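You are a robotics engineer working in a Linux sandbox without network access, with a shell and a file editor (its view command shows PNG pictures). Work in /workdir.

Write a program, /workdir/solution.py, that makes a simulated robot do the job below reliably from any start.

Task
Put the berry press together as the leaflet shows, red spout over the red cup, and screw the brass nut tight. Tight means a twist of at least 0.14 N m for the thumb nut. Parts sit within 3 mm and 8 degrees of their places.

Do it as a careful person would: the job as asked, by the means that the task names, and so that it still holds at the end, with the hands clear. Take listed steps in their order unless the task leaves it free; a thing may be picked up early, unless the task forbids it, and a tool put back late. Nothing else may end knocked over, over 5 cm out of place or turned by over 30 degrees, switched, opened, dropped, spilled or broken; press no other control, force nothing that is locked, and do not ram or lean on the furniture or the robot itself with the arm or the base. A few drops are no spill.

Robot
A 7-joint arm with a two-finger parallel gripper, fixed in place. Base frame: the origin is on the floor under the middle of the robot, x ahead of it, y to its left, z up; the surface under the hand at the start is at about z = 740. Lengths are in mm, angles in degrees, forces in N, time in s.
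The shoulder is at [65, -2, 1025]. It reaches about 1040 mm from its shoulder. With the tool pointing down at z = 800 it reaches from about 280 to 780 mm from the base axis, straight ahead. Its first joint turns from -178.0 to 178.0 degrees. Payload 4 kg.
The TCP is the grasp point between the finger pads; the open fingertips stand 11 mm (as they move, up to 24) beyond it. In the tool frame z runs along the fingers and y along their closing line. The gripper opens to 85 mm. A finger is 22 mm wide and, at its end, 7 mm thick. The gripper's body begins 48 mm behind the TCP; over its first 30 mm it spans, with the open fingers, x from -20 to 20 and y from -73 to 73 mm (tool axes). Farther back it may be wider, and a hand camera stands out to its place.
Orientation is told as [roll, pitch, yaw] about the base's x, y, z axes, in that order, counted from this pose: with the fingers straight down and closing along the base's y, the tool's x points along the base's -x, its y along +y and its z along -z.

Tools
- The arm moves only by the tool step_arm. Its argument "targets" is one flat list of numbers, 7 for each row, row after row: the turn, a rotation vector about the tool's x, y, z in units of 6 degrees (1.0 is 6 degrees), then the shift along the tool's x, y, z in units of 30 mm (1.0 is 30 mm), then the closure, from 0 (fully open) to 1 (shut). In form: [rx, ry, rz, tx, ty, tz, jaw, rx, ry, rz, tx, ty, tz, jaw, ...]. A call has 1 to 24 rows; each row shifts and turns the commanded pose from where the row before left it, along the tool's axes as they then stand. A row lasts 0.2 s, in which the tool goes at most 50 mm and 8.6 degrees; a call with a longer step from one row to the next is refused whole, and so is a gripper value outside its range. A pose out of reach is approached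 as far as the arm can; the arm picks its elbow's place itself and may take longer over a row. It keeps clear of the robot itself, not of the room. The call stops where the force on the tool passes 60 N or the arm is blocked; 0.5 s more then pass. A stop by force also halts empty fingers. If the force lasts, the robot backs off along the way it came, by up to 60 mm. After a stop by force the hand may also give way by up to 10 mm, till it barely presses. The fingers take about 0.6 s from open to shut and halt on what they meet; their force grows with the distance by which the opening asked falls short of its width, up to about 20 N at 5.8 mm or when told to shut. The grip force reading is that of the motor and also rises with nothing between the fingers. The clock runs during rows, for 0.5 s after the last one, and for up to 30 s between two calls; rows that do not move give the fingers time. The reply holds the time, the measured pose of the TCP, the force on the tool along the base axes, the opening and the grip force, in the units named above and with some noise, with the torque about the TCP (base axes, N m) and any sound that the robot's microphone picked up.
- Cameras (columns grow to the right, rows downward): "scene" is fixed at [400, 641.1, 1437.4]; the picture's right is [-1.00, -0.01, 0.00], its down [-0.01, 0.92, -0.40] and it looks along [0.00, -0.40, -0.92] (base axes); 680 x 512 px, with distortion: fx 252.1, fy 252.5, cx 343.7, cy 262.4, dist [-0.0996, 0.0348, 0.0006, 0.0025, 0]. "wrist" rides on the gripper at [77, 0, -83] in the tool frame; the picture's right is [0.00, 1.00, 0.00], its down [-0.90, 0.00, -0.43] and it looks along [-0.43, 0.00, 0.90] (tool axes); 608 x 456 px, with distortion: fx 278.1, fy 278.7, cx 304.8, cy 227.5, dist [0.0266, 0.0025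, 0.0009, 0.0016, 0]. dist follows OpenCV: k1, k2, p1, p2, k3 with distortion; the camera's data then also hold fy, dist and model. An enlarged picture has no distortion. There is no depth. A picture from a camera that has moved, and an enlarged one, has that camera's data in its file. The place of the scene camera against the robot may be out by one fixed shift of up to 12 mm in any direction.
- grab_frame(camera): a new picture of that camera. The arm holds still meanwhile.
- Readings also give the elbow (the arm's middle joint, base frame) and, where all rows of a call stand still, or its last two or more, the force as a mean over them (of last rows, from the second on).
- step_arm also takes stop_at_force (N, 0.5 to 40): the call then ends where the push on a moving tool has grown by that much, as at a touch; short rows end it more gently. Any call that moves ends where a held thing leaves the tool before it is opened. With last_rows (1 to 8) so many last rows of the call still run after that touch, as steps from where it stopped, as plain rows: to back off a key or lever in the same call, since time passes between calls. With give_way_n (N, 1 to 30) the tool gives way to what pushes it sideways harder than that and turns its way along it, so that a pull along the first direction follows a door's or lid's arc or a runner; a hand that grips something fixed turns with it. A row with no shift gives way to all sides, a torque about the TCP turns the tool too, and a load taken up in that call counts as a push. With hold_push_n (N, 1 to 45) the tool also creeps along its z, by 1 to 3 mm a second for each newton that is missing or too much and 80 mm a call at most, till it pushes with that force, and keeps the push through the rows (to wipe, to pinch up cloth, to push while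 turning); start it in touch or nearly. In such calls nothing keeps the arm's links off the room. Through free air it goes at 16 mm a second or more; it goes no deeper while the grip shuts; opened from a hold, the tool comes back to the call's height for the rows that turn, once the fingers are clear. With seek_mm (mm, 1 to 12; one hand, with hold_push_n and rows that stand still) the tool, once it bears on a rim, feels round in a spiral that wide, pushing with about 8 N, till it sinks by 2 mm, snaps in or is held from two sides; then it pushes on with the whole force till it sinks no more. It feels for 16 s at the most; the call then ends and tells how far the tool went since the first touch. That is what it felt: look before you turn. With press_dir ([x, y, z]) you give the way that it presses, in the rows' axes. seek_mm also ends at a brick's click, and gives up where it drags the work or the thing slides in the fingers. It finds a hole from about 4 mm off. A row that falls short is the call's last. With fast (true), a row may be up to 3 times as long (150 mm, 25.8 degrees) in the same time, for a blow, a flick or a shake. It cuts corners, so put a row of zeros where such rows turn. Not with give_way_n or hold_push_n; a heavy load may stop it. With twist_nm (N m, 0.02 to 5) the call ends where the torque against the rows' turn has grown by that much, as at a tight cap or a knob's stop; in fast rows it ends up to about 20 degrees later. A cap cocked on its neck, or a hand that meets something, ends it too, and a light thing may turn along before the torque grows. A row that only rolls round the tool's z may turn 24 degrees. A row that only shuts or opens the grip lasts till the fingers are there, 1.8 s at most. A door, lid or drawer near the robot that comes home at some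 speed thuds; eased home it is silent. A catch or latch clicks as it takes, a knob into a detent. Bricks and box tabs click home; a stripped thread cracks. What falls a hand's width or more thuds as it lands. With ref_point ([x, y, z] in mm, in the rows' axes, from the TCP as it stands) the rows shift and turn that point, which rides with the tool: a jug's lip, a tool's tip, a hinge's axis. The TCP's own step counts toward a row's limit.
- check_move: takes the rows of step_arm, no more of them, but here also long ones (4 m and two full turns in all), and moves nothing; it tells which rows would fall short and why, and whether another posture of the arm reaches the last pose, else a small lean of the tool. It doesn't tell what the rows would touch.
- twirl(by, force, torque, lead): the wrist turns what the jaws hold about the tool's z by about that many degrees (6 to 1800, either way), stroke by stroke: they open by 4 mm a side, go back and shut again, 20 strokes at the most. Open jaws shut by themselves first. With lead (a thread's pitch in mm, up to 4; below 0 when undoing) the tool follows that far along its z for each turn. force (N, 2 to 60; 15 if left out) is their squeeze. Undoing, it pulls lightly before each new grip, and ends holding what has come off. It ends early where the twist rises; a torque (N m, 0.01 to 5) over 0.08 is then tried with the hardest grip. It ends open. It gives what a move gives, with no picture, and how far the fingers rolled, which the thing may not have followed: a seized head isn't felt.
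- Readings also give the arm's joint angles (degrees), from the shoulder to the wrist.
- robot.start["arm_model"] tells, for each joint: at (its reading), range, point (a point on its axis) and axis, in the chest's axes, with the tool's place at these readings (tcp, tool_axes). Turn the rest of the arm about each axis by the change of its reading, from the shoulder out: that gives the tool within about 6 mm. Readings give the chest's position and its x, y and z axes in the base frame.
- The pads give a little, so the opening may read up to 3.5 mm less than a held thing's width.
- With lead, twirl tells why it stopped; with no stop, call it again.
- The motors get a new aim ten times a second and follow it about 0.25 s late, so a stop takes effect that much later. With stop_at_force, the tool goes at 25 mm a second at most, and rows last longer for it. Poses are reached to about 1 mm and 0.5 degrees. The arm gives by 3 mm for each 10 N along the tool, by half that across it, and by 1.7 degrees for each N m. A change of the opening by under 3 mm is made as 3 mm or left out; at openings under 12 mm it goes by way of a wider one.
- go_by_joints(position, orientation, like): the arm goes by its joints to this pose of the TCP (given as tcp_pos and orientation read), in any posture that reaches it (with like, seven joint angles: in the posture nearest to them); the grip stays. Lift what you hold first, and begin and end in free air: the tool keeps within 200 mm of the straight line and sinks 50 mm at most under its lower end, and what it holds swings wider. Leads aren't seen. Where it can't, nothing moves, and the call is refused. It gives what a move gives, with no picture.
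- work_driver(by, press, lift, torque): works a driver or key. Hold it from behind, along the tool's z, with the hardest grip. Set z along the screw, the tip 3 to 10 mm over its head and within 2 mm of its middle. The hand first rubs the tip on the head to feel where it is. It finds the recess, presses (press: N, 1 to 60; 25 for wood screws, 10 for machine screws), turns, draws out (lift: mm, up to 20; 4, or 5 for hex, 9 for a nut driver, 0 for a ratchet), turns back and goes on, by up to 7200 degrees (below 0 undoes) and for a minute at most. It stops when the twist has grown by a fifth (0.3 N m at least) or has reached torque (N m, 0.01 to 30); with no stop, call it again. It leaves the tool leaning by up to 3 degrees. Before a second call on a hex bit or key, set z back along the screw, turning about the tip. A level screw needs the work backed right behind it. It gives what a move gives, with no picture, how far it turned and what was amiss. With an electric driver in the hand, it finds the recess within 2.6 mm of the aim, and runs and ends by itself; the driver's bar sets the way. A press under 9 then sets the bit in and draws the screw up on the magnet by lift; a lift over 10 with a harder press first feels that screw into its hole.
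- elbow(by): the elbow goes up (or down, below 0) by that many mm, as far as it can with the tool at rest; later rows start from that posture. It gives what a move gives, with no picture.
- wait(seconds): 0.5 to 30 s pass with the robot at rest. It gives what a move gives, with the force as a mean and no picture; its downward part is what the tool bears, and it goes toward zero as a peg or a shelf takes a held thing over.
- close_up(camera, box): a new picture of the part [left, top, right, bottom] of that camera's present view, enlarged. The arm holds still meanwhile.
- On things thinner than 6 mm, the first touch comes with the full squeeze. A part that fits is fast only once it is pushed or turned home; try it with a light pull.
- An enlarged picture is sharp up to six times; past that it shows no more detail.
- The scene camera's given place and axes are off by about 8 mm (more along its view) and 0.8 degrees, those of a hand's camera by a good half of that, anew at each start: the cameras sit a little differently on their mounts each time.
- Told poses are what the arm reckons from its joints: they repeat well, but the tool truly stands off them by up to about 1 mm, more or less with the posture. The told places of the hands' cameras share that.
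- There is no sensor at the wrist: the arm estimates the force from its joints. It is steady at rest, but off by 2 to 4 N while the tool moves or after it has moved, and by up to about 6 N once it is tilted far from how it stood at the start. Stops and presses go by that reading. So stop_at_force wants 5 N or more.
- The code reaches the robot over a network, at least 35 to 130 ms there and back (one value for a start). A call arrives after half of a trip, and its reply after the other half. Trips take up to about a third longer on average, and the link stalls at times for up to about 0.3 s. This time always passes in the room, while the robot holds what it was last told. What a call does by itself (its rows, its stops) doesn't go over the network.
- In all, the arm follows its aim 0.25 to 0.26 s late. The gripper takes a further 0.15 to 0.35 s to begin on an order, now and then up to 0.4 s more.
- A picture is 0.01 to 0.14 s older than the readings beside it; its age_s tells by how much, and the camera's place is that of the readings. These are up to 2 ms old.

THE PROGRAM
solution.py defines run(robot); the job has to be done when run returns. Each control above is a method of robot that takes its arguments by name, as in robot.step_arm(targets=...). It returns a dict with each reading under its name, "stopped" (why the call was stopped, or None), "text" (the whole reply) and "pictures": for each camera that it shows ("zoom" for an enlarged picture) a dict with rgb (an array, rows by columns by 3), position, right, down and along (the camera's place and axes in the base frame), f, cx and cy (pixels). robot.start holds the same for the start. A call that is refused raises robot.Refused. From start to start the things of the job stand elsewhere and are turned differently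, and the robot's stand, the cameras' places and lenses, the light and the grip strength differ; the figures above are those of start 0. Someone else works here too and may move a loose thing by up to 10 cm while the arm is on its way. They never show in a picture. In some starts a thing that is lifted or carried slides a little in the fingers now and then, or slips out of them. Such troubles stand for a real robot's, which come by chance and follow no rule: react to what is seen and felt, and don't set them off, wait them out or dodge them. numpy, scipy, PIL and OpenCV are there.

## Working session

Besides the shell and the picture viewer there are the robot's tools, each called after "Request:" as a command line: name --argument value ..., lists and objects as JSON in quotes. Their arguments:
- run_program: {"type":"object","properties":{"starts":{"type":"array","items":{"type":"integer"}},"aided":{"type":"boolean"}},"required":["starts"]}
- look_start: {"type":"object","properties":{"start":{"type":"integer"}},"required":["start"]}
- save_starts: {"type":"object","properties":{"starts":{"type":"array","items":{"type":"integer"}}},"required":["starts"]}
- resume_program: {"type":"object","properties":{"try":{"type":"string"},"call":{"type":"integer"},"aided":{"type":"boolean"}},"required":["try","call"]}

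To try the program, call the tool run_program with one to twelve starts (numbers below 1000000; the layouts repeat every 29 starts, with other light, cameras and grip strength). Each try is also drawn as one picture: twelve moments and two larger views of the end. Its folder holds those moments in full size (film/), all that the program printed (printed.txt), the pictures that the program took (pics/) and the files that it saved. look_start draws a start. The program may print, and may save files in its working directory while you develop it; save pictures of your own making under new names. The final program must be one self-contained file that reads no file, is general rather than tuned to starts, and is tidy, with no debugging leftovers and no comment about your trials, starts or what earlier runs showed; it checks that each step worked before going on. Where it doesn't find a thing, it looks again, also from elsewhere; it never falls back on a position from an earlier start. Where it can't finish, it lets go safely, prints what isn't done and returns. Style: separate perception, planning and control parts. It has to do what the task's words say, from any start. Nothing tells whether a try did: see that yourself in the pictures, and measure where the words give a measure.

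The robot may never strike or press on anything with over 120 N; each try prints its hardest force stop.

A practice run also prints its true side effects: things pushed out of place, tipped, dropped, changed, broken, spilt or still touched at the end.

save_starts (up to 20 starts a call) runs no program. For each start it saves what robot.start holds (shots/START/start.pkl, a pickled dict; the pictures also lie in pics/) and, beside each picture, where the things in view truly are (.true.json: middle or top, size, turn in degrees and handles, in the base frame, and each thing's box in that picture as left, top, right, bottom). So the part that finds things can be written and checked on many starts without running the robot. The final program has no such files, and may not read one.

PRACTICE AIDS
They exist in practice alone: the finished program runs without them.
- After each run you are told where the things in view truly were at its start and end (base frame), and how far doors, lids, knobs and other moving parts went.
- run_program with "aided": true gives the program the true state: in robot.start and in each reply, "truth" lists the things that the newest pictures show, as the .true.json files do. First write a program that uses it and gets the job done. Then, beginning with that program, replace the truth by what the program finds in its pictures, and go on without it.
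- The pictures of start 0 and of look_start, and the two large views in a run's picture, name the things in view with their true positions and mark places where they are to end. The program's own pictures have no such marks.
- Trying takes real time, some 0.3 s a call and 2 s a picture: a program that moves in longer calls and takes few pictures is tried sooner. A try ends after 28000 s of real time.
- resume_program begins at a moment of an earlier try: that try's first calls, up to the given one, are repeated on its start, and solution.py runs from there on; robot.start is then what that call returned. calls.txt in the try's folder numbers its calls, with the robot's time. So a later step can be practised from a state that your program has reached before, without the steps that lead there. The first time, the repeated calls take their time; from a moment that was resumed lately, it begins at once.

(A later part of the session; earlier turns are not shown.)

Request:
run_program --starts '[2,3,5,6,7,8,9,10]' --aided true

```text
start 2: the program ran to its end; ended at 484 s after 182 calls; force stops 0; side effects: none; picture: runs/022_start2/film.png
truly, at the start (base frame, mm): berry press foot middle [399.0, 472.0, 854.0], turned -47.0 degrees; pulp cup middle [306.0, 378.0, 769.0], turned -9.0 degrees; juice cup middle [405.0, 145.0, 769.0], turned -123.0 degrees; press bowl middle [216.0, 647.0, 773.0], turned 135.0 degrees; cone sieve middle [102.0, 519.0, 774.0], turned -33.0 degrees; auger middle [375.0, 291.0, 794.0], turned -170.0 degrees; hopper middle [573.0, 337.0, 755.0], turned -118.0 degrees; berry press crank middle [206.0, 365.0, 762.0], turned -36.0 degrees; thumb nut middle [624.0, 224.0, 749.0], turned 54.0 degrees; egg box lid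 middle [630.0, -106.0, 814.0], turned to -0.0 degrees (shut 0.0, open 150.0); egg box middle [629.0, -106.0, 773.0], turned 145.0 degrees; drying board middle [479.0, 192.0, 763.0], turned -45.0 degrees
truly, at the end (base frame, mm): berry press foot middle [399.0, 472.0, 854.0], turned -47.0 degrees; pulp cup middle [337.0, 537.0, 785.0], turned -8.0 degrees; juice cup middle [560.0, 435.0, 766.0], turned -51.0 degrees; press bowl middle [216.0, 647.0, 773.0], turned 135.0 degrees; cone sieve middle [102.0, 519.0, 774.0], turned -33.0 degrees; auger middle [375.0, 291.0, 794.0], turned -170.0 degrees; hopper middle [573.0, 337.0, 755.0], turned -118.0 degrees; berry press crank middle [206.0, 365.0, 762.0], turned -36.0 degrees; thumb nut middle [624.0, 224.0, 749.0], turned 54.0 degrees; leaflet middle [549.0, 634.0, 873.0], turned -47.0 degrees
truly, parts that move: egg box lid turns from 0 (shut) to 150 (open) degrees: -0 at the start, -0 to -0 on the way, -0 at the end
Not done: the juice cup could not be fitted: there is no safe way to take hold of it. Still to fit: juice cup, bowl, sieve, auger, hopper, crank, nut; the nut is not known to be tight.
['the arm finds no way there', 'it is no longer where it was', 'the arm stopped short: stopped in row 4:', 'there is no safe way to take hold of it', 'there is no safe way to take hold of it', 'there is no safe way to take hold of it', 'there is no safe way to take hold of it', 'there is no safe way to take hold of it'] 87

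start 3: the program ran to its end; ended at 1081 s after 515 calls; force stops 0; side effects: none; picture: runs/022_start3/film.png
truly, at the start (base frame, mm): berry press foot middle [476.0, 496.0, 854.0], turned -51.0 degrees; pulp cup middle [133.0, 539.0, 769.0], turned 93.0 degrees; juice cup middle [470.0, 152.0, 769.0], turned -120.0 degrees; press bowl middle [219.0, 724.0, 773.0], turned 54.0 degrees; cone sieve middle [63.0, 633.0, 774.0], turned 44.0 degrees; auger middle [359.0, 258.0, 794.0], turned -124.0 degrees; hopper middle [655.0, 338.0, 755.0], turned 118.0 degrees; berry press crank middle [256.0, 436.0, 762.0], turned -112.0 degrees; thumb nut middle [569.0, 166.0, 754.0], turned -45.0 degrees; egg box lid middle [665.0, -70.0, 814.0], turned to -0.0 degrees (shut 0.0, open 150.0); egg box middle [665.0, -71.0, 773.0], turned 145.0 degrees; drying board middle [515.0, 228.0, 763.0], turned -45.0 degrees
truly, at the end (base frame, mm): berry press foot middle [476.0, 496.0, 854.0], turned -50.0 degrees; pulp cup middle [419.0, 565.0, 785.0], turned 26.0 degrees; juice cup middle [533.0, 427.0, 785.0], turned -36.0 degrees; press bowl middle [475.0, 497.0, 857.0], turned -51.0 degrees; cone sieve middle [475.0, 496.0, 874.0], turned -19.0 degrees; auger middle [476.0, 496.0, 898.0], turned -56.0 degrees; hopper middle [475.0, 496.0, 916.0], turned 158.0 degrees; berry press crank middle [440.0, 471.0, 957.0], turned -146.0 degrees; thumb nut middle [476.0, 496.0, 964.0], turned 60.0 degrees; leaflet middle [589.0, 675.0, 873.0], turned -44.0 degrees
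truly, parts that move: egg box lid turns from 0 (shut) to 150 (open) degrees: -0 at the start, -0 to -0 on the way, -0 at the end
The press is put together and its nut is tight.
['the arm finds no way there'] 100

start 5: the program ran to its end; ended at 1441 s after 671 calls; force stops 0; side effects: none; picture: runs/022_start5/film.png
truly, at the start (base frame, mm): berry press foot middle [341.0, 600.0, 854.0], turned -47.0 degrees; pulp cup middle [255.0, 504.0, 769.0], turned -27.0 degrees; juice cup middle [418.0, 239.0, 769.0], turned 107.0 degrees; press bowl middle [153.0, 774.0, 773.0], turned -22.0 degrees; cone sieve middle [124.0, 553.0, 774.0], turned -46.0 degrees; auger middle [209.0, 414.0, 794.0], turned -56.0 degrees; hopper middle [581.0, 452.0, 755.0], turned -54.0 degrees; berry press crank middle [324.0, 375.0, 762.0], turned -135.0 degrees; thumb nut middle [485.0, 366.0, 761.0], turned 84.0 degrees
truly, at the end (base frame, mm): berry press foot middle [340.0, 600.0, 854.0], turned -47.0 degrees; pulp cup middle [280.0, 665.0, 785.0], turned -133.0 degrees; juice cup middle [402.0, 534.0, 785.0], turned 165.0 degrees; press bowl middle [339.0, 600.0, 857.0], turned -47.0 degrees; cone sieve middle [340.0, 599.0, 874.0], turned -81.0 degrees; auger middle [340.0, 600.0, 898.0], turned -146.0 degrees; hopper middle [340.0, 600.0, 916.0], turned -57.0 degrees; berry press crank middle [365.0, 564.0, 957.0], turned -56.0 degrees; thumb nut middle [340.0, 600.0, 964.0], turned 83.0 degrees; drying board middle [473.0, 336.0, 763.0], turned -53.0 degrees; leaflet middle [452.0, 788.0, 873.0], turned -50.0 degrees
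truly, parts that move: egg box lid turns from 0 (shut) to 150 (open) degrees: -0 at the start, -0 to -0 on the way, -0 at the end
The press is put together and its nut is tight.
['the arm finds no way there', 'it is no longer where it was', 'the arm finds no way there', 'the arm finds no way there', 'the arm finds no way there', 'the arm finds no way there', 'the arm finds no way there', 'the arm finds no way there', 'the arm finds no way there', 'the arm finds no way there', 'the arm finds no way there', 'the arm finds no way there', 'the arm finds no way there', 'the arm finds no way there', 'the arm finds no way there', 'the arm finds no way there', 'the arm finds no way there', 'the arm finds no way there'] 190

start 6: the program ran to its end; ended at 1336 s after 621 calls; force stops 0; side effects: none; picture: runs/022_start6/film.png
truly, at the start (base frame, mm): berry press foot middle [504.0, 438.0, 854.0], turned -56.0 degrees; pulp cup middle [388.0, 617.0, 769.0], turned 55.0 degrees; juice cup middle [431.0, 301.0, 769.0], turned 63.0 degrees; press bowl middle [293.0, 762.0, 773.0], turned -145.0 degrees; cone sieve middle [188.0, 560.0, 774.0], turned 61.0 degrees; auger middle [413.0, 245.0, 772.0], turned -132.0 degrees; hopper middle [666.0, 287.0, 755.0], turned 148.0 degrees; berry press crank middle [297.0, 407.0, 762.0], turned 44.0 degrees; thumb nut middle [530.0, 141.0, 752.0], turned 57.0 degrees; drying board middle [516.0, 206.0, 763.0], turned -75.0 degrees
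truly, at the end (base frame, mm): berry press foot middle [504.0, 438.0, 854.0], turned -56.0 degrees; pulp cup middle [455.0, 513.0, 785.0], turned -1.0 degrees; juice cup middle [553.0, 364.0, 785.0], turned 71.0 degrees; press bowl middle [503.0, 440.0, 857.0], turned -57.0 degrees; cone sieve middle [503.0, 439.0, 874.0], turned -171.0 degrees; auger middle [504.0, 438.0, 898.0], turned 7.0 degrees; hopper middle [503.0, 438.0, 916.0], turned 167.0 degrees; berry press crank middle [547.0, 444.0, 957.0], turned 7.0 degrees; thumb nut middle [504.0, 438.0, 963.0], turned 177.0 degrees; leaflet middle [661.0, 587.0, 873.0], turned -50.0 degrees; drying board middle [516.0, 206.0, 763.0], turned -75.0 degrees
truly, parts that move: egg box lid turns from 0 (shut) to 150 (open) degrees: -0 at the start, -0 to -0 on the way, -0 at the end
Not done: the nut could not be fitted: the arm stopped short: the held thing left the tool; the commanded pose is now the measured one. Still to fit: nut; the nut is not known to be tight.
['the arm finds no way there', 'the arm finds no way there', 'the arm stopped short: the held thing le', 'the arm finds no way there', 'it is no longer where it was', 'the arm finds no way there', 'the arm stopped short: the held thing le'] 215

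start 7: the program ran to its end; ended at 1033 s after 504 calls; force stops 0; side effects: none; picture: runs/022_start7/film.png
truly, at the start (base frame, mm): berry press foot middle [435.0, 513.0, 854.0], turned -45.0 degrees; pulp cup middle [163.0, 643.0, 769.0], turned -15.0 degrees; juice cup middle [359.0, 376.0, 769.0], turned 134.0 degrees; press bowl middle [260.0, 745.0, 773.0], turned 154.0 degrees; cone sieve middle [111.0, 503.0, 774.0], turned 102.0 degrees; auger middle [450.0, 168.0, 794.0], turned 146.0 degrees; hopper middle [586.0, 326.0, 755.0], turned -147.0 degrees; berry press crank middle [262.0, 475.0, 762.0], turned 173.0 degrees; thumb nut middle [609.0, 206.0, 749.0], turned -83.0 degrees; drying board middle [499.0, 210.0, 763.0], turned -40.0 degrees
truly, at the end (base frame, mm): berry press foot middle [435.0, 513.0, 854.0], turned -45.0 degrees; pulp cup middle [371.0, 576.0, 785.0], turned -76.0 degrees; juice cup middle [499.0, 449.0, 785.0], turned -166.0 degrees; press bowl middle [433.0, 514.0, 857.0], turned -45.0 degrees; cone sieve middle [434.0, 513.0, 874.0], turned 11.0 degrees; auger middle [434.0, 513.0, 898.0], turned -127.0 degrees; hopper middle [435.0, 513.0, 916.0], turned -132.0 degrees; berry press crank middle [460.0, 548.0, 957.0], turned 53.0 degrees; thumb nut middle [435.0, 513.0, 964.0], turned -37.0 degrees; leaflet middle [608.0, 618.0, 873.0], turned -46.0 degrees; drying board middle [499.0, 210.0, 763.0], turned -40.0 degrees
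truly, parts that move: egg box lid turns from 0 (shut) to 150 (open) degrees: -0 at the start, -0 to -0 on the way, -0 at the end
The press is put together and its nut is tight.
['the arm finds no way there', 'the arm finds no way there', 'the arm finds no way there'] 81

start 8: the program ran to its end; ended at 1184 s after 577 calls; force stops 0; side effects: none; picture: runs/022_start8/film.png
truly, at the start (base frame, mm): berry press foot middle [489.0, 529.0, 854.0], turned -46.0 degrees; pulp cup middle [228.0, 595.0, 769.0], turned -37.0 degrees; juice cup middle [341.0, 389.0, 769.0], turned -130.0 degrees; press bowl middle [289.0, 704.0, 773.0], turned -28.0 degrees; cone sieve middle [294.0, 512.0, 774.0], turned 51.0 degrees; auger middle [595.0, 150.0, 763.0], turned 92.0 degrees; hopper middle [651.0, 344.0, 755.0], turned -3.0 degrees; berry press crank middle [430.0, 346.0, 762.0], turned 86.0 degrees; thumb nut middle [503.0, 157.0, 749.0], turned -177.0 degrees; drying board middle [529.0, 273.0, 763.0], turned -49.0 degrees
truly, at the end (base frame, mm): berry press foot middle [488.0, 529.0, 854.0], turned -46.0 degrees; pulp cup middle [426.0, 594.0, 785.0], turned -114.0 degrees; juice cup middle [550.0, 464.0, 785.0], turned -120.0 degrees; press bowl middle [487.0, 530.0, 857.0], turned -46.0 degrees; cone sieve middle [488.0, 529.0, 874.0], turned 33.0 degrees; auger middle [488.0, 529.0, 898.0], turned 78.0 degrees; hopper middle [487.0, 529.0, 916.0], turned 8.0 degrees; berry press crank middle [531.0, 520.0, 957.0], turned -12.0 degrees; thumb nut middle [488.0, 529.0, 964.0], turned 167.0 degrees; drying board middle [529.0, 273.0, 763.0], turned -49.0 degrees; leaflet middle [630.0, 681.0, 873.0], turned -39.0 degrees
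truly, parts that move: egg box lid turns from 0 (shut) to 150 (open) degrees: -0 at the start, -0 to -0 on the way, -0 at the end
The press is put together and its nut is tight.
['the arm finds no way there', 'it is no longer where it was', 'the arm finds no way there', 'the arm finds no way there', 'the arm stopped short: stopped in row 3:', 'the arm finds no way there'] 113

start 9: the program ran to its end; ended at 1175 s after 559 calls; force stops 0; side effects: none; picture: runs/022_start9/film.png
truly, at the start (base frame, mm): berry press foot middle [314.0, 489.0, 854.0], turned 131.0 degrees; pulp cup middle [174.0, 435.0, 769.0], turned -174.0 degrees; juice cup middle [284.0, 319.0, 769.0], turned 11.0 degrees; press bowl middle [162.0, 670.0, 773.0], turned 39.0 degrees; cone sieve middle [-9.0, 670.0, 774.0], turned 136.0 degrees; auger middle [358.0, 243.0, 806.0], turned -45.0 degrees; hopper middle [482.0, 355.0, 755.0], turned 127.0 degrees; berry press crank middle [80.0, 485.0, 762.0], turned 49.0 degrees; thumb nut middle [462.0, 227.0, 749.0], turned 80.0 degrees; drying board middle [373.0, 228.0, 763.0], turned -45.0 degrees; leaflet middle [457.0, 679.0, 873.0], turned -46.0 degrees
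truly, at the end (base frame, mm): berry press foot middle [314.0, 489.0, 854.0], turned 132.0 degrees; pulp cup middle [373.0, 422.0, 785.0], turned -177.0 degrees; juice cup middle [255.0, 556.0, 785.0], turned 84.0 degrees; press bowl middle [314.0, 488.0, 857.0], turned 132.0 degrees; cone sieve middle [314.0, 489.0, 874.0], turned 118.0 degrees; auger middle [314.0, 488.0, 898.0], turned -80.0 degrees; hopper middle [313.0, 489.0, 916.0], turned 139.0 degrees; berry press crank middle [306.0, 531.0, 957.0], turned 100.0 degrees; thumb nut middle [314.0, 489.0, 964.0], turned 107.0 degrees; drying board middle [373.0, 228.0, 763.0], turned -45.0 degrees; leaflet middle [457.0, 679.0, 873.0], turned -46.0 degrees
truly, parts that move: egg box lid turns from 0 (shut) to 150 (open) degrees: -0 at the start, -0 to -0 on the way, -0 at the end
The press is put together and its nut is tight.
['the arm finds no way there', 'the arm finds no way there', 'the arm finds no way there', 'the arm finds no way there', 'the arm finds no way there', 'the arm finds no way there', 'the arm finds no way there', 'the arm finds no way there', 'the arm finds no way there', 'the arm finds no way there'] 123

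start 10: the program ran to its end; ended at 1192 s after 536 calls; force stops 0; side effects: none; picture: runs/022_start10/film.png
truly, at the start (base frame, mm): berry press foot middle [405.0, 451.0, 854.0], turned -38.0 degrees; pulp cup middle [144.0, 379.0, 769.0], turned -36.0 degrees; juice cup middle [207.0, 443.0, 769.0], turned -39.0 degrees; press bowl middle [159.0, 633.0, 773.0], turned 5.0 degrees; cone sieve middle [63.0, 471.0, 774.0], turned 175.0 degrees; auger middle [317.0, 173.0, 794.0], turned 72.0 degrees; hopper middle [566.0, 284.0, 755.0], turned -18.0 degrees; berry press crank middle [323.0, 335.0, 762.0], turned -19.0 degrees; thumb nut middle [378.0, 231.0, 749.0], turned -147.0 degrees; leaflet middle [522.0, 600.0, 873.0], turned -45.0 degrees; drying board middle [444.0, 157.0, 763.0], turned -45.0 degrees
truly, at the end (base frame, mm): berry press foot middle [405.0, 452.0, 854.0], turned -38.0 degrees; pulp cup middle [335.0, 508.0, 785.0], turned -44.0 degrees; press bowl middle [404.0, 453.0, 857.0], turned -38.0 degrees; cone sieve middle [405.0, 452.0, 874.0], turned 91.0 degrees; auger middle [405.0, 452.0, 898.0], turned -11.0 degrees; hopper middle [405.0, 452.0, 916.0], turned 18.0 degrees; berry press crank middle [447.0, 444.0, 957.0], turned -11.0 degrees; thumb nut middle [405.0, 452.0, 964.0], turned 174.0 degrees; leaflet middle [522.0, 600.0, 873.0], turned -45.0 degrees
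truly, parts that move: egg box lid turns from 0 (shut) to 150 (open) degrees: -0 at the start, -0 to -0 on the way, -0 at the end
The press is put together and its nut is tight.
['the arm finds no way there', 'the arm finds no way there', 'the arm finds no way there', 'the arm finds no way there', 'the arm finds no way there', 'the arm finds no way there', 'the arm finds no way there', 'the arm finds no way there', 'the arm finds no way there'] 133
```

```bash
cd /workdir; grep -h REFUSED runs/022_*/log.txt | sed 's/REFUSED go_by_joints//' | cut -c1-150 | awk '{$1="";print}' | sort | uniq -c | sort -rn | head -60; grep -h "go_by_joints (" runs/022_*/log.txt | cut -c1-150 | head -40
```

```text
      1  it found no way there; nothing moved (98 31 2 76 42 86 -111) (101 14 0 94 31 81 -111)
      1  it found no way there; nothing moved (97 30 1 78 42 86 -112) (107 2 0 104 17 62 -54)
      1  it found no way there; nothing moved (94 8 13 107 9 25 -14) (114 4 0 107 33 57 -76)
      1  it found no way there; nothing moved (94 28 16 124 16 -12 -24) (80 21 0 91 38 41 -60)
      1  it found no way there; nothing moved (93 28 16 124 15 -12 -23) (80 21 0 92 38 40 -60)
      1  it found no way there; nothing moved (92 28 14 124 14 -12 -21) (80 20 0 92 39 40 -61)
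      1  it found no way there; nothing moved (92 28 14 124 14 -11 -22) (80 21 0 91 37 40 -59)
      1  it found no way there; nothing moved (92 28 14 124 11 -12 -19) (80 21 0 91 37 41 -59)
      1  it found no way there; nothing moved (90 24 1 72 -0 84 0) (115 14 0 99 44 60 -91)
      1  it found no way there; nothing moved (90 24 1 72 -0 84 0) (107 2 0 104 17 62 -54)
      1  it found no way there; nothing moved (88 23 -2 78 1 103 -0) (147 22 0 90 39 90 -123)
      1  it found no way there; nothing moved (88 22 -2 80 1 102 -0) (148 24 0 88 38 92 -125)
      1  it found no way there; nothing moved (88 22 -2 80 0 102 0) (148 24 0 88 38 92 -125)
      1  it found no way there; nothing moved (88 18 -1 81 6 84 -24) (126 32 0 75 41 90 -114)
      1  it found no way there; nothing moved (80 8 -1 102 -0 38 0) (123 43 0 55 43 92 -103)
      1  it found no way there; nothing moved (78 17 1 91 -0 41 1) (115 52 0 36 44 96 -94)
      1  it found no way there; nothing moved (78 11 -3 90 11 84 -34) (120 23 0 90 38 91 -125)
      1  it found no way there; nothing moved (77 16 -1 83 6 84 -25) (115 31 0 76 41 90 -115)
      1  it found no way there; nothing moved (76 5 -5 106 0 37 0) (124 40 0 60 43 92 -106)
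      1  it found no way there; nothing moved (75 20 1 78 7 77 -24) (101 32 0 75 44 84 -107)
      1  it found no way there; nothing moved (75 15 -4 87 3 96 -8) (131 21 0 92 37 92 -127)
      1  it found no way there; nothing moved (74 20 -1 86 -1 42 1) (106 21 0 92 49 54 -86)
      1  it found no way there; nothing moved (73 24 1 81 -1 43 1) (103 24 0 88 48 53 -84)
      1  it found no way there; nothing moved (73 14 0 86 5 81 -21) (108 28 0 81 42 86 -114)
      1  it found no way there; nothing moved (73 13 -5 87 1 80 -1) (145 19 0 95 34 95 -133)
      1  it found no way there; nothing moved (68 27 -1 70 1 103 -1) (121 29 0 79 40 91 -118)
      1  it found no way there; nothing moved (68 19 -1 80 -5 93 -1) (119 14 0 94 31 81 -111)
      1  it found no way there; nothing moved (67 22 -1 75 -7 81 19) (114 4 0 107 33 57 -76)
      1  it found no way there; nothing moved (66 6 -2 100 1 55 -0) (120 29 0 79 40 91 -118)
      1  it found no way there; nothing moved (65 6 -3 98 -16 62 52) (103 15 0 85 11 84 -33)
      1  it found no way there; nothing moved (62 24 -1 72 0 96 0) (105 27 0 83 43 84 -112)
      1  it found no way there; nothing moved (61 23 -1 78 0 102 -1) (118 25 0 86 38 92 -124)
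      1  it found no way there; nothing moved (61 18 -2 84 2 96 -6) (115 24 0 87 37 94 -127)
      1  it found no way there; nothing moved (60 14 -3 88 -13 77 30) (103 3 0 103 15 60 -48)
      1  it found no way there; nothing moved (55 26 0 69 -7 81 18) (100 11 0 99 32 55 -70)
      1  it found no way there; nothing moved (55 17 -0 83 -6 90 0) (100 8 0 102 32 79 -111)
      1  it found no way there; nothing moved (54 22 0 79 0 102 -1) (112 25 0 87 38 92 -124)
      1  it found no way there; nothing moved (54 13 -1 87 0 80 -0) (123 19 0 95 34 95 -133)
      1  it found no way there; nothing moved (52 18 0 80 0 82 5) (119 17 0 98 36 91 -129)
      1  it found no way there; nothing moved (49 4 -4 101 0 55 -0) (106 27 0 82 40 90 -119)
      1  it found no way there; nothing moved (39 15 -4 87 2 96 -8) (96 24 0 89 35 95 -129)
      1  it found no way there; nothing moved (32 18 -1 80 0 82 -0) (97 22 0 92 36 94 -129)
      1  it found no way there; nothing moved (23 1 -13 101 0 78 88) (111 15 0 101 29 98 -141)
      1  it found no way there; nothing moved (2 57 -1 42 -19 101 -46) (12 37 -1 105 -84 84 142)
      1  it found no way there; nothing moved (106 8 27 108 1 24 -6) (114 4 0 107 33 57 -76)
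      1  it found no way there; nothing moved (103 9 24 107 1 26 -6) (114 4 0 107 33 57 -76)
      1  it found no way there; nothing moved (102 8 23 107 2 25 -7) (114 4 0 107 33 57 -75)
      1  it found no way there; nothing moved (100 9 21 107 2 25 -6) (114 4 0 107 33 57 -75)
      1  it found no way there; nothing moved (100 48 2 66 41 70 -105) (38 13 -0 104 -45 52 89)
[1]    go_by_joints (126 -44 79 90 44 98 137) -> (0 3 2 103 -1 44 1) (82.3 178.2) 7.6 
[1]    go_by_joints (-45 42 -96 86 42 96 133) -> (12 14 -1 86 3 78 85) (55.9 81.4) 5.0 
[654]    go_by_joints (106 8 27 108 1 24 -6) -> (59 18 2 84 -15 68 53) (126.1 38.5) 3.9 
[366]    go_by_joints (66 30 -8 120 -6 -11 10) -> (79 20 14 112 47 17 -68) (170.7 33.6) 4.5 the held thing left the tool; the commanded pose is now th
[904]    go_by_joints (-10 48 -4 90 -39 63 135) -> (-7 43 -8 95 -38 56 126) (40.9 5.5) 1.9 the held thing left the tool; the commanded pose is now the
[661]    go_by_joints (21 17 -29 110 -67 3 80) -> (51 14 1 94 -1 40 1) (48.1 24.2) 4.8 
```

```bash
cd /workdir && grep -v detect runs/022_start2/log.txt | sed -n '12,40p' | cut -c1-230; echo; grep -v "detect\|go_by" runs/022_start6/log.txt | tail -42 | cut -c1-230
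```

```text
[160] o6 watch pulp cup s0.84 c0.45 at(337.7 537.2 799.9) tilt 1.0 moved(0.1 0.2 2.2)(-1.0 0.3 0.0) err(-1.0 -0.4 -0.1) ttilt 1 dyaw 5.4
[164] o7 watch pulp cup s0.80 c0.48 at(337.4 538.6 767.4) tilt 0.3 moved(0.0 -0.1 -0.4)(0.1 0.1 0.0) err(-1.6 0.4 0.4) ttilt 1 dyaw 5.3
[166] o8 watch pulp cup s0.81 c0.46 at(338.7 538.9 758.0) tilt 1.9 moved(2.1 1.0 0.8)(0.8 -1.7 -0.0) err(-0.1 0.2 1.0) ttilt 1 dyaw 5.4
[190] o9 inspect pulp cup s0.82 c0.78 at(336.4 537.2 756.6) tilt 0.4 moved(-0.6 -0.7 -0.7)(-0.4 -0.2 -0.0) err(-0.8 0.3 0.6) ttilt 0 dyaw 5.7
[208] o10 inspect juice cup s0.88 c1.00 at(404.2 145.1 741.3) tilt 1.0 moved(0.8 -1.7 -0.4)(0.9 0.3 0.0) err(-0.6 -0.5 1.3) ttilt 0 dyaw 123.0
[208] PLAN juice cup c2.5 98/21>27/20 d0 S0 play10 seat(459.2 405.7 757.1)
[216] o11 pick_up juice cup s0.10 c0.00 at(404.2 144.7 741.5) tilt 1.0 moved(-0.0 -0.4 0.0)(0.0 0.0 0.0) err(42.4 -63.9 1.5) ttilt 0 dyaw 122.0
[218] MISHAP it is no longer where it was
[238] o12 inspect juice cup s0.13 c0.03 at(411.5 126.9 752.8) tilt 44.8 moved(7.2 -18.2 11.3)(-45.7 21.6 94.3) err(41.5 -62.4 4.5) ttilt 0 dyaw -143.6
[300] o13 inspect juice cup s0.89 c1.00 at(362.1 208.4 741.3) tilt 1.0 moved(0.6 -2.0 0.3)(0.8 0.5 0.0) err(0.4 -0.0 1.3) ttilt 0 dyaw 122.0
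[300] PLAN juice cup c1.2 56/21>27/20 d0 S0 play10 seat(459.2 405.7 757.1)
[311] o14 pick_up juice cup s0.77 c0.99 at(362.3 208.1 741.5) tilt 1.0 moved(0.2 -0.3 0.0)(0.0 0.0 0.0) err(0.6 -0.4 1.5) ttilt 0 dyaw 122.0
[312] o15 pick_up juice cup s0.71 c0.99 at(362.2 208.0 741.5) tilt 1.0 moved(-0.2 -0.1 0.0)(0.0 0.0 0.0) err(0.4 -0.5 1.5) ttilt 0 dyaw 122.0
[316]   shut 55.5
[319] o16 watch juice cup s0.95 c1.00 at(362.9 207.2 787.7) tilt 0.9 moved(1.2 -0.4 -3.6)(0.1 -0.5 -0.0) err(-0.1 -1.3 -2.3) ttilt 0 dyaw 122.0
[325]   follow False  off(-1.2 -0.6 90.1) 0.1deg at (456 402 946) F (-1.3 1.2 0.9) w 18.9 (37 29 -3 91 -14 45 41) stopped in row 4: the held thing left the tool; the commanded pose is now the measured one ['heard: thud']
[325] MISHAP the arm stopped short: stopped in row 4: the held thing left the tool; the commanded pose is now the measured one
[326]   shut 0.0
[352] o17 inspect juice cup s0.32 c0.00 at(457.2 404.0 757.1) tilt 11.1 moved(-2.0 -1.7 0.1)(4.9 -9.9 0.1) err(-107.8 -33.5 19.6) ttilt 87 dyaw 33.4
[412] o18 inspect juice cup s0.91 c1.00 at(541.2 412.8 764.1) tilt 86.7 moved(-23.7 -31.7 40.5)(-38.0 80.7 40.6) err(-0.4 0.2 -0.3) ttilt 87 dyaw 106.4
[412] PLAN juice cup None
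[412] MISHAP there is no safe way to take hold of it
[431] o19 inspect juice cup s0.91 c1.00 at(541.2 412.7 764.5) tilt 86.6 moved(-0.1 -0.1 -1.1)(0.1 -0.1 0.2) err(-0.5 0.1 0.2) ttilt 87 dyaw 106.2
[431] PLAN juice cup None
[431] MISHAP there is no safe way to take hold of it
[448] o20 inspect juice cup s0.92 c1.00 at(541.0 412.8 764.6) tilt 86.5 moved(-0.2 0.1 -0.9)(0.1 -0.1 -0.0) err(-0.7 0.2 0.4) ttilt 87 dyaw 106.1
[448] PLAN juice cup None
[448] MISHAP there is no safe way to take hold of it
[465] o21 inspect juice cup s0.95 c1.00 at(541.3 412.7 764.9) tilt 87.3 moved(0.2 -0.0 -0.6)(-0.6 0.5 -0.1) err(-0.4 0.1 0.3) ttilt 87 dyaw 107.4

[1024] o90 sight rod s0.93 c1.00 at(503.5 437.6 739.6) tilt 0.1 moved(0.1 -0.3 0.0)(0.0 0.0 0.0) err(-0.4 -0.5 -0.6) ttilt 0 dyaw -0.3
[1024] o91 watch nut s0.83 c0.86 at(472.4 385.6 988.5) tilt 1.2 moved(-0.7 0.2 -0.5)(0.6 1.1 -0.0) err(-0.5 -0.5 -5.0) ttilt 179 dyaw -165.0
[1028] o92 watch nut s0.85 c0.84 at(504.5 437.7 974.1) tilt 0.8 moved(0.3 0.2 0.3)(0.4 -0.5 -0.0) err(0.4 -0.4 -4.4) ttilt 180 dyaw -165.4
[1029] o93 watch nut s0.85 c0.83 at(503.3 437.4 961.9) tilt 0.1 moved(-0.1 -0.1 0.2)(-0.4 0.1 0.0) err(0.3 -0.6 -4.6) ttilt 180 dyaw -165.3
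[1046] o94 inspect nut s0.79 c0.84 at(502.9 436.9 948.9) tilt 4.0 moved(-0.9 -0.5 -12.7)(-1.0 3.8 -0.0) err(-0.5 -1.0 -4.6) ttilt 176 dyaw -165.3
[1068] o95 inspect foot s0.66 c0.62 at(502.8 437.7 741.3) tilt 2.1 moved(-0.6 -0.3 1.6)(1.5 -1.6 0.5) err(-4.2 -3.3 0.9) ttilt 0 dyaw 0.2
[1087] o96 inspect foot s0.63 c0.55 at(503.9 438.6 739.3) tilt 3.0 moved(1.1 0.9 -1.9)(1.0 -0.1 -0.4) err(-3.3 -4.4 -1.1) ttilt 0 dyaw -0.2
[1136] o97 inspect foot s0.65 c0.68 at(503.0 438.1 739.8) tilt 0.5 moved(0.2 0.0 -2.2)(-0.5 -0.1 -0.4) err(-1.1 1.0 -0.4) ttilt 0 dyaw -0.5
[1162] o98 inspect foot s0.65 c0.66 at(503.3 438.1 739.9) tilt 0.4 moved(0.3 -0.0 0.1)(0.1 -0.1 0.2) err(-1.1 0.8 -0.3) ttilt 0 dyaw -0.3
[1162] PLAN nut c8.6 3/27>4/30 d0 S0 play10 seat(502.5 439.4 961.9)
[1178] o99 pick_up nut s0.80 c0.94 at(503.1 437.0 948.9) tilt 4.0 moved(0.2 0.1 0.0)(0.0 0.0 0.0) err(-0.3 -0.9 -4.6) ttilt 176 dyaw -165.3
[1180] o100 pick_up nut s0.80 c0.95 at(503.3 437.1 948.9) tilt 4.0 moved(0.2 0.1 0.0)(0.0 0.0 0.0) err(-0.0 -0.8 -4.6) ttilt 176 dyaw -165.3
[1184]   shut 28.8
[1185] o101 watch nut s0.81 c0.88 at(504.0 437.5 957.1) tilt 3.3 moved(0.3 -0.0 0.2)(0.9 -0.5 -0.0) err(-0.5 -0.6 -4.4) ttilt 176 dyaw -165.2
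[1190]   follow True {'stop_at_force': 8.0} off(1.2 -1.6 -0.5) 0.2deg at (497 431 990) F (2.4 -5.6 -0.7) w 28.8 (44 26 1 91 -4 34 8)  []
[1204] o102 inspect nut s0.80 c0.84 at(503.1 436.6 949.4) tilt 3.8 moved(0.6 -2.9 -12.6)(-1.6 3.5 0.0) err(-0.4 -1.1 -4.1) ttilt 176 dyaw -164.3
[1204] PLAN nut c7.5 19/5>4/8 d0 S0 play10 seat(502.5 439.4 961.9)
[1213] o103 pick_up nut s0.73 c0.79 at(504.0 437.0 949.4) tilt 3.8 moved(0.9 0.5 0.0)(0.0 0.0 0.0) err(0.5 -0.7 -4.1) ttilt 176 dyaw -164.3
[1214] o104 pick_up nut s0.82 c0.77 at(504.0 436.8 949.4) tilt 3.8 moved(0.0 -0.2 0.0)(0.0 0.0 0.0) err(0.6 -0.9 -4.1) ttilt 176 dyaw -164.3
[1218]   shut 30.0
[1219] o105 watch nut s0.86 c0.86 at(504.9 437.4 957.9) tilt 1.3 moved(0.9 0.4 0.2)(1.2 -2.3 0.0) err(0.0 -0.5 -4.6) ttilt 178 dyaw -163.3
[1224]   follow True {'stop_at_force': 8.0} off(1.6 -1.4 -1.8) 0.4deg at (502 437 989) F (6.2 -4.4 -2.1) w 30.0 (45 42 3 56 -4 77 6)  []
[1240] o106 inspect nut s0.78 c0.83 at(502.6 436.6 949.0) tilt 3.9 moved(0.1 -2.9 -12.9)(-0.7 4.0 0.1) err(-0.8 -1.3 -4.5) ttilt 176 dyaw -164.2
[1240] PLAN nut c8.1 3/27>4/30 d0 S0 play10 seat(502.5 439.4 961.9)
[1250] o107 pick_up nut s0.80 c0.92 at(503.0 437.0 949.0) tilt 3.9 moved(0.4 0.4 0.0)(0.0 0.0 0.0) err(-0.4 -0.9 -4.5) ttilt 176 dyaw -164.2
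[1252] o108 pick_up nut s0.78 c0.94 at(503.1 436.9 949.0) tilt 3.9 moved(0.0 -0.1 0.0)(0.0 0.0 0.0) err(-0.3 -0.9 -4.5) ttilt 176 dyaw -164.2
[1255]   shut 30.0
[1256] o109 watch nut s0.82 c0.86 at(503.5 436.8 957.2) tilt 3.6 moved(0.2 0.1 0.2)(1.0 -0.2 -0.1) err(0.1 -1.2 -4.4) ttilt 176 dyaw -164.3
[1261]   follow True {'stop_at_force': 8.0} off(1.3 -1.5 -1.9) 0.2deg at (497 431 988) F (1.2 -4.9 -1.8) w 30.0 (44 26 1 91 -4 34 8)  []
[1275] o110 inspect nut s0.78 c0.84 at(502.9 436.6 948.2) tilt 4.0 moved(0.4 -2.9 -13.8)(-2.0 3.4 0.0) err(-0.6 -1.1 -5.3) ttilt 176 dyaw -162.3
[1275] PLAN nut c10.0 4/26>4/30 d0 S0 play10 seat(502.5 439.4 961.9)
[1286] o111 pick_up nut s0.78 c0.92 at(503.1 436.4 948.2) tilt 4.0 moved(0.2 -0.2 0.0)(0.0 0.0 0.0) err(-0.4 -1.3 -5.3) ttilt 176 dyaw -162.3
[1287] o112 pick_up nut s0.77 c0.93 at(503.5 436.3 948.2) tilt 4.0 moved(0.3 -0.0 0.0)(0.0 0.0 0.0) err(-0.0 -1.3 -5.3) ttilt 176 dyaw -162.3
[1291]   shut 30.0
[1293] o113 watch nut s0.79 c0.84 at(504.4 437.1 956.9) tilt 1.5 moved(0.7 0.6 1.6)(1.2 -2.3 0.0) err(-0.5 -0.7 -4.6) ttilt 178 dyaw -162.3
[1297]   follow True {'stop_at_force': 8.0} off(1.0 -1.4 -1.6) 0.3deg at (497 431 988) F (2.9 -3.7 -2.2) w 30.0 (42 27 -2 89 -4 37 8)  []
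[1311] o114 inspect nut s0.79 c0.85 at(503.0 436.6 948.7) tilt 4.3 moved(0.5 -2.9 -13.3)(-2.2 3.7 0.0) err(-0.4 -2.0 -4.8) ttilt 176 dyaw -161.3
[1311] PLAN nut c9.4 4/26>4/30 d0 S0 play10 seat(502.5 439.4 961.9)
[1321] o115 pick_up nut s0.79 c0.92 at(503.2 436.8 948.7) tilt 4.3 moved(0.1 0.2 0.0)(0.0 0.0 0.0) err(-0.3 -1.8 -4.8) ttilt 176 dyaw -161.3
[1323] o116 pick_up nut s0.77 c0.92 at(503.2 436.7 948.7) tilt 4.3 moved(0.1 -0.0 0.0)(0.0 0.0 0.0) err(-0.2 -1.9 -4.8) ttilt 176 dyaw -161.3
[1326]   shut 30.0
[1328] o117 watch nut s0.83 c0.86 at(503.7 437.0 957.5) tilt 3.1 moved(0.4 0.2 0.6)(1.0 -0.8 -0.0) err(0.2 -0.7 -5.1) ttilt 177 dyaw -160.3
```

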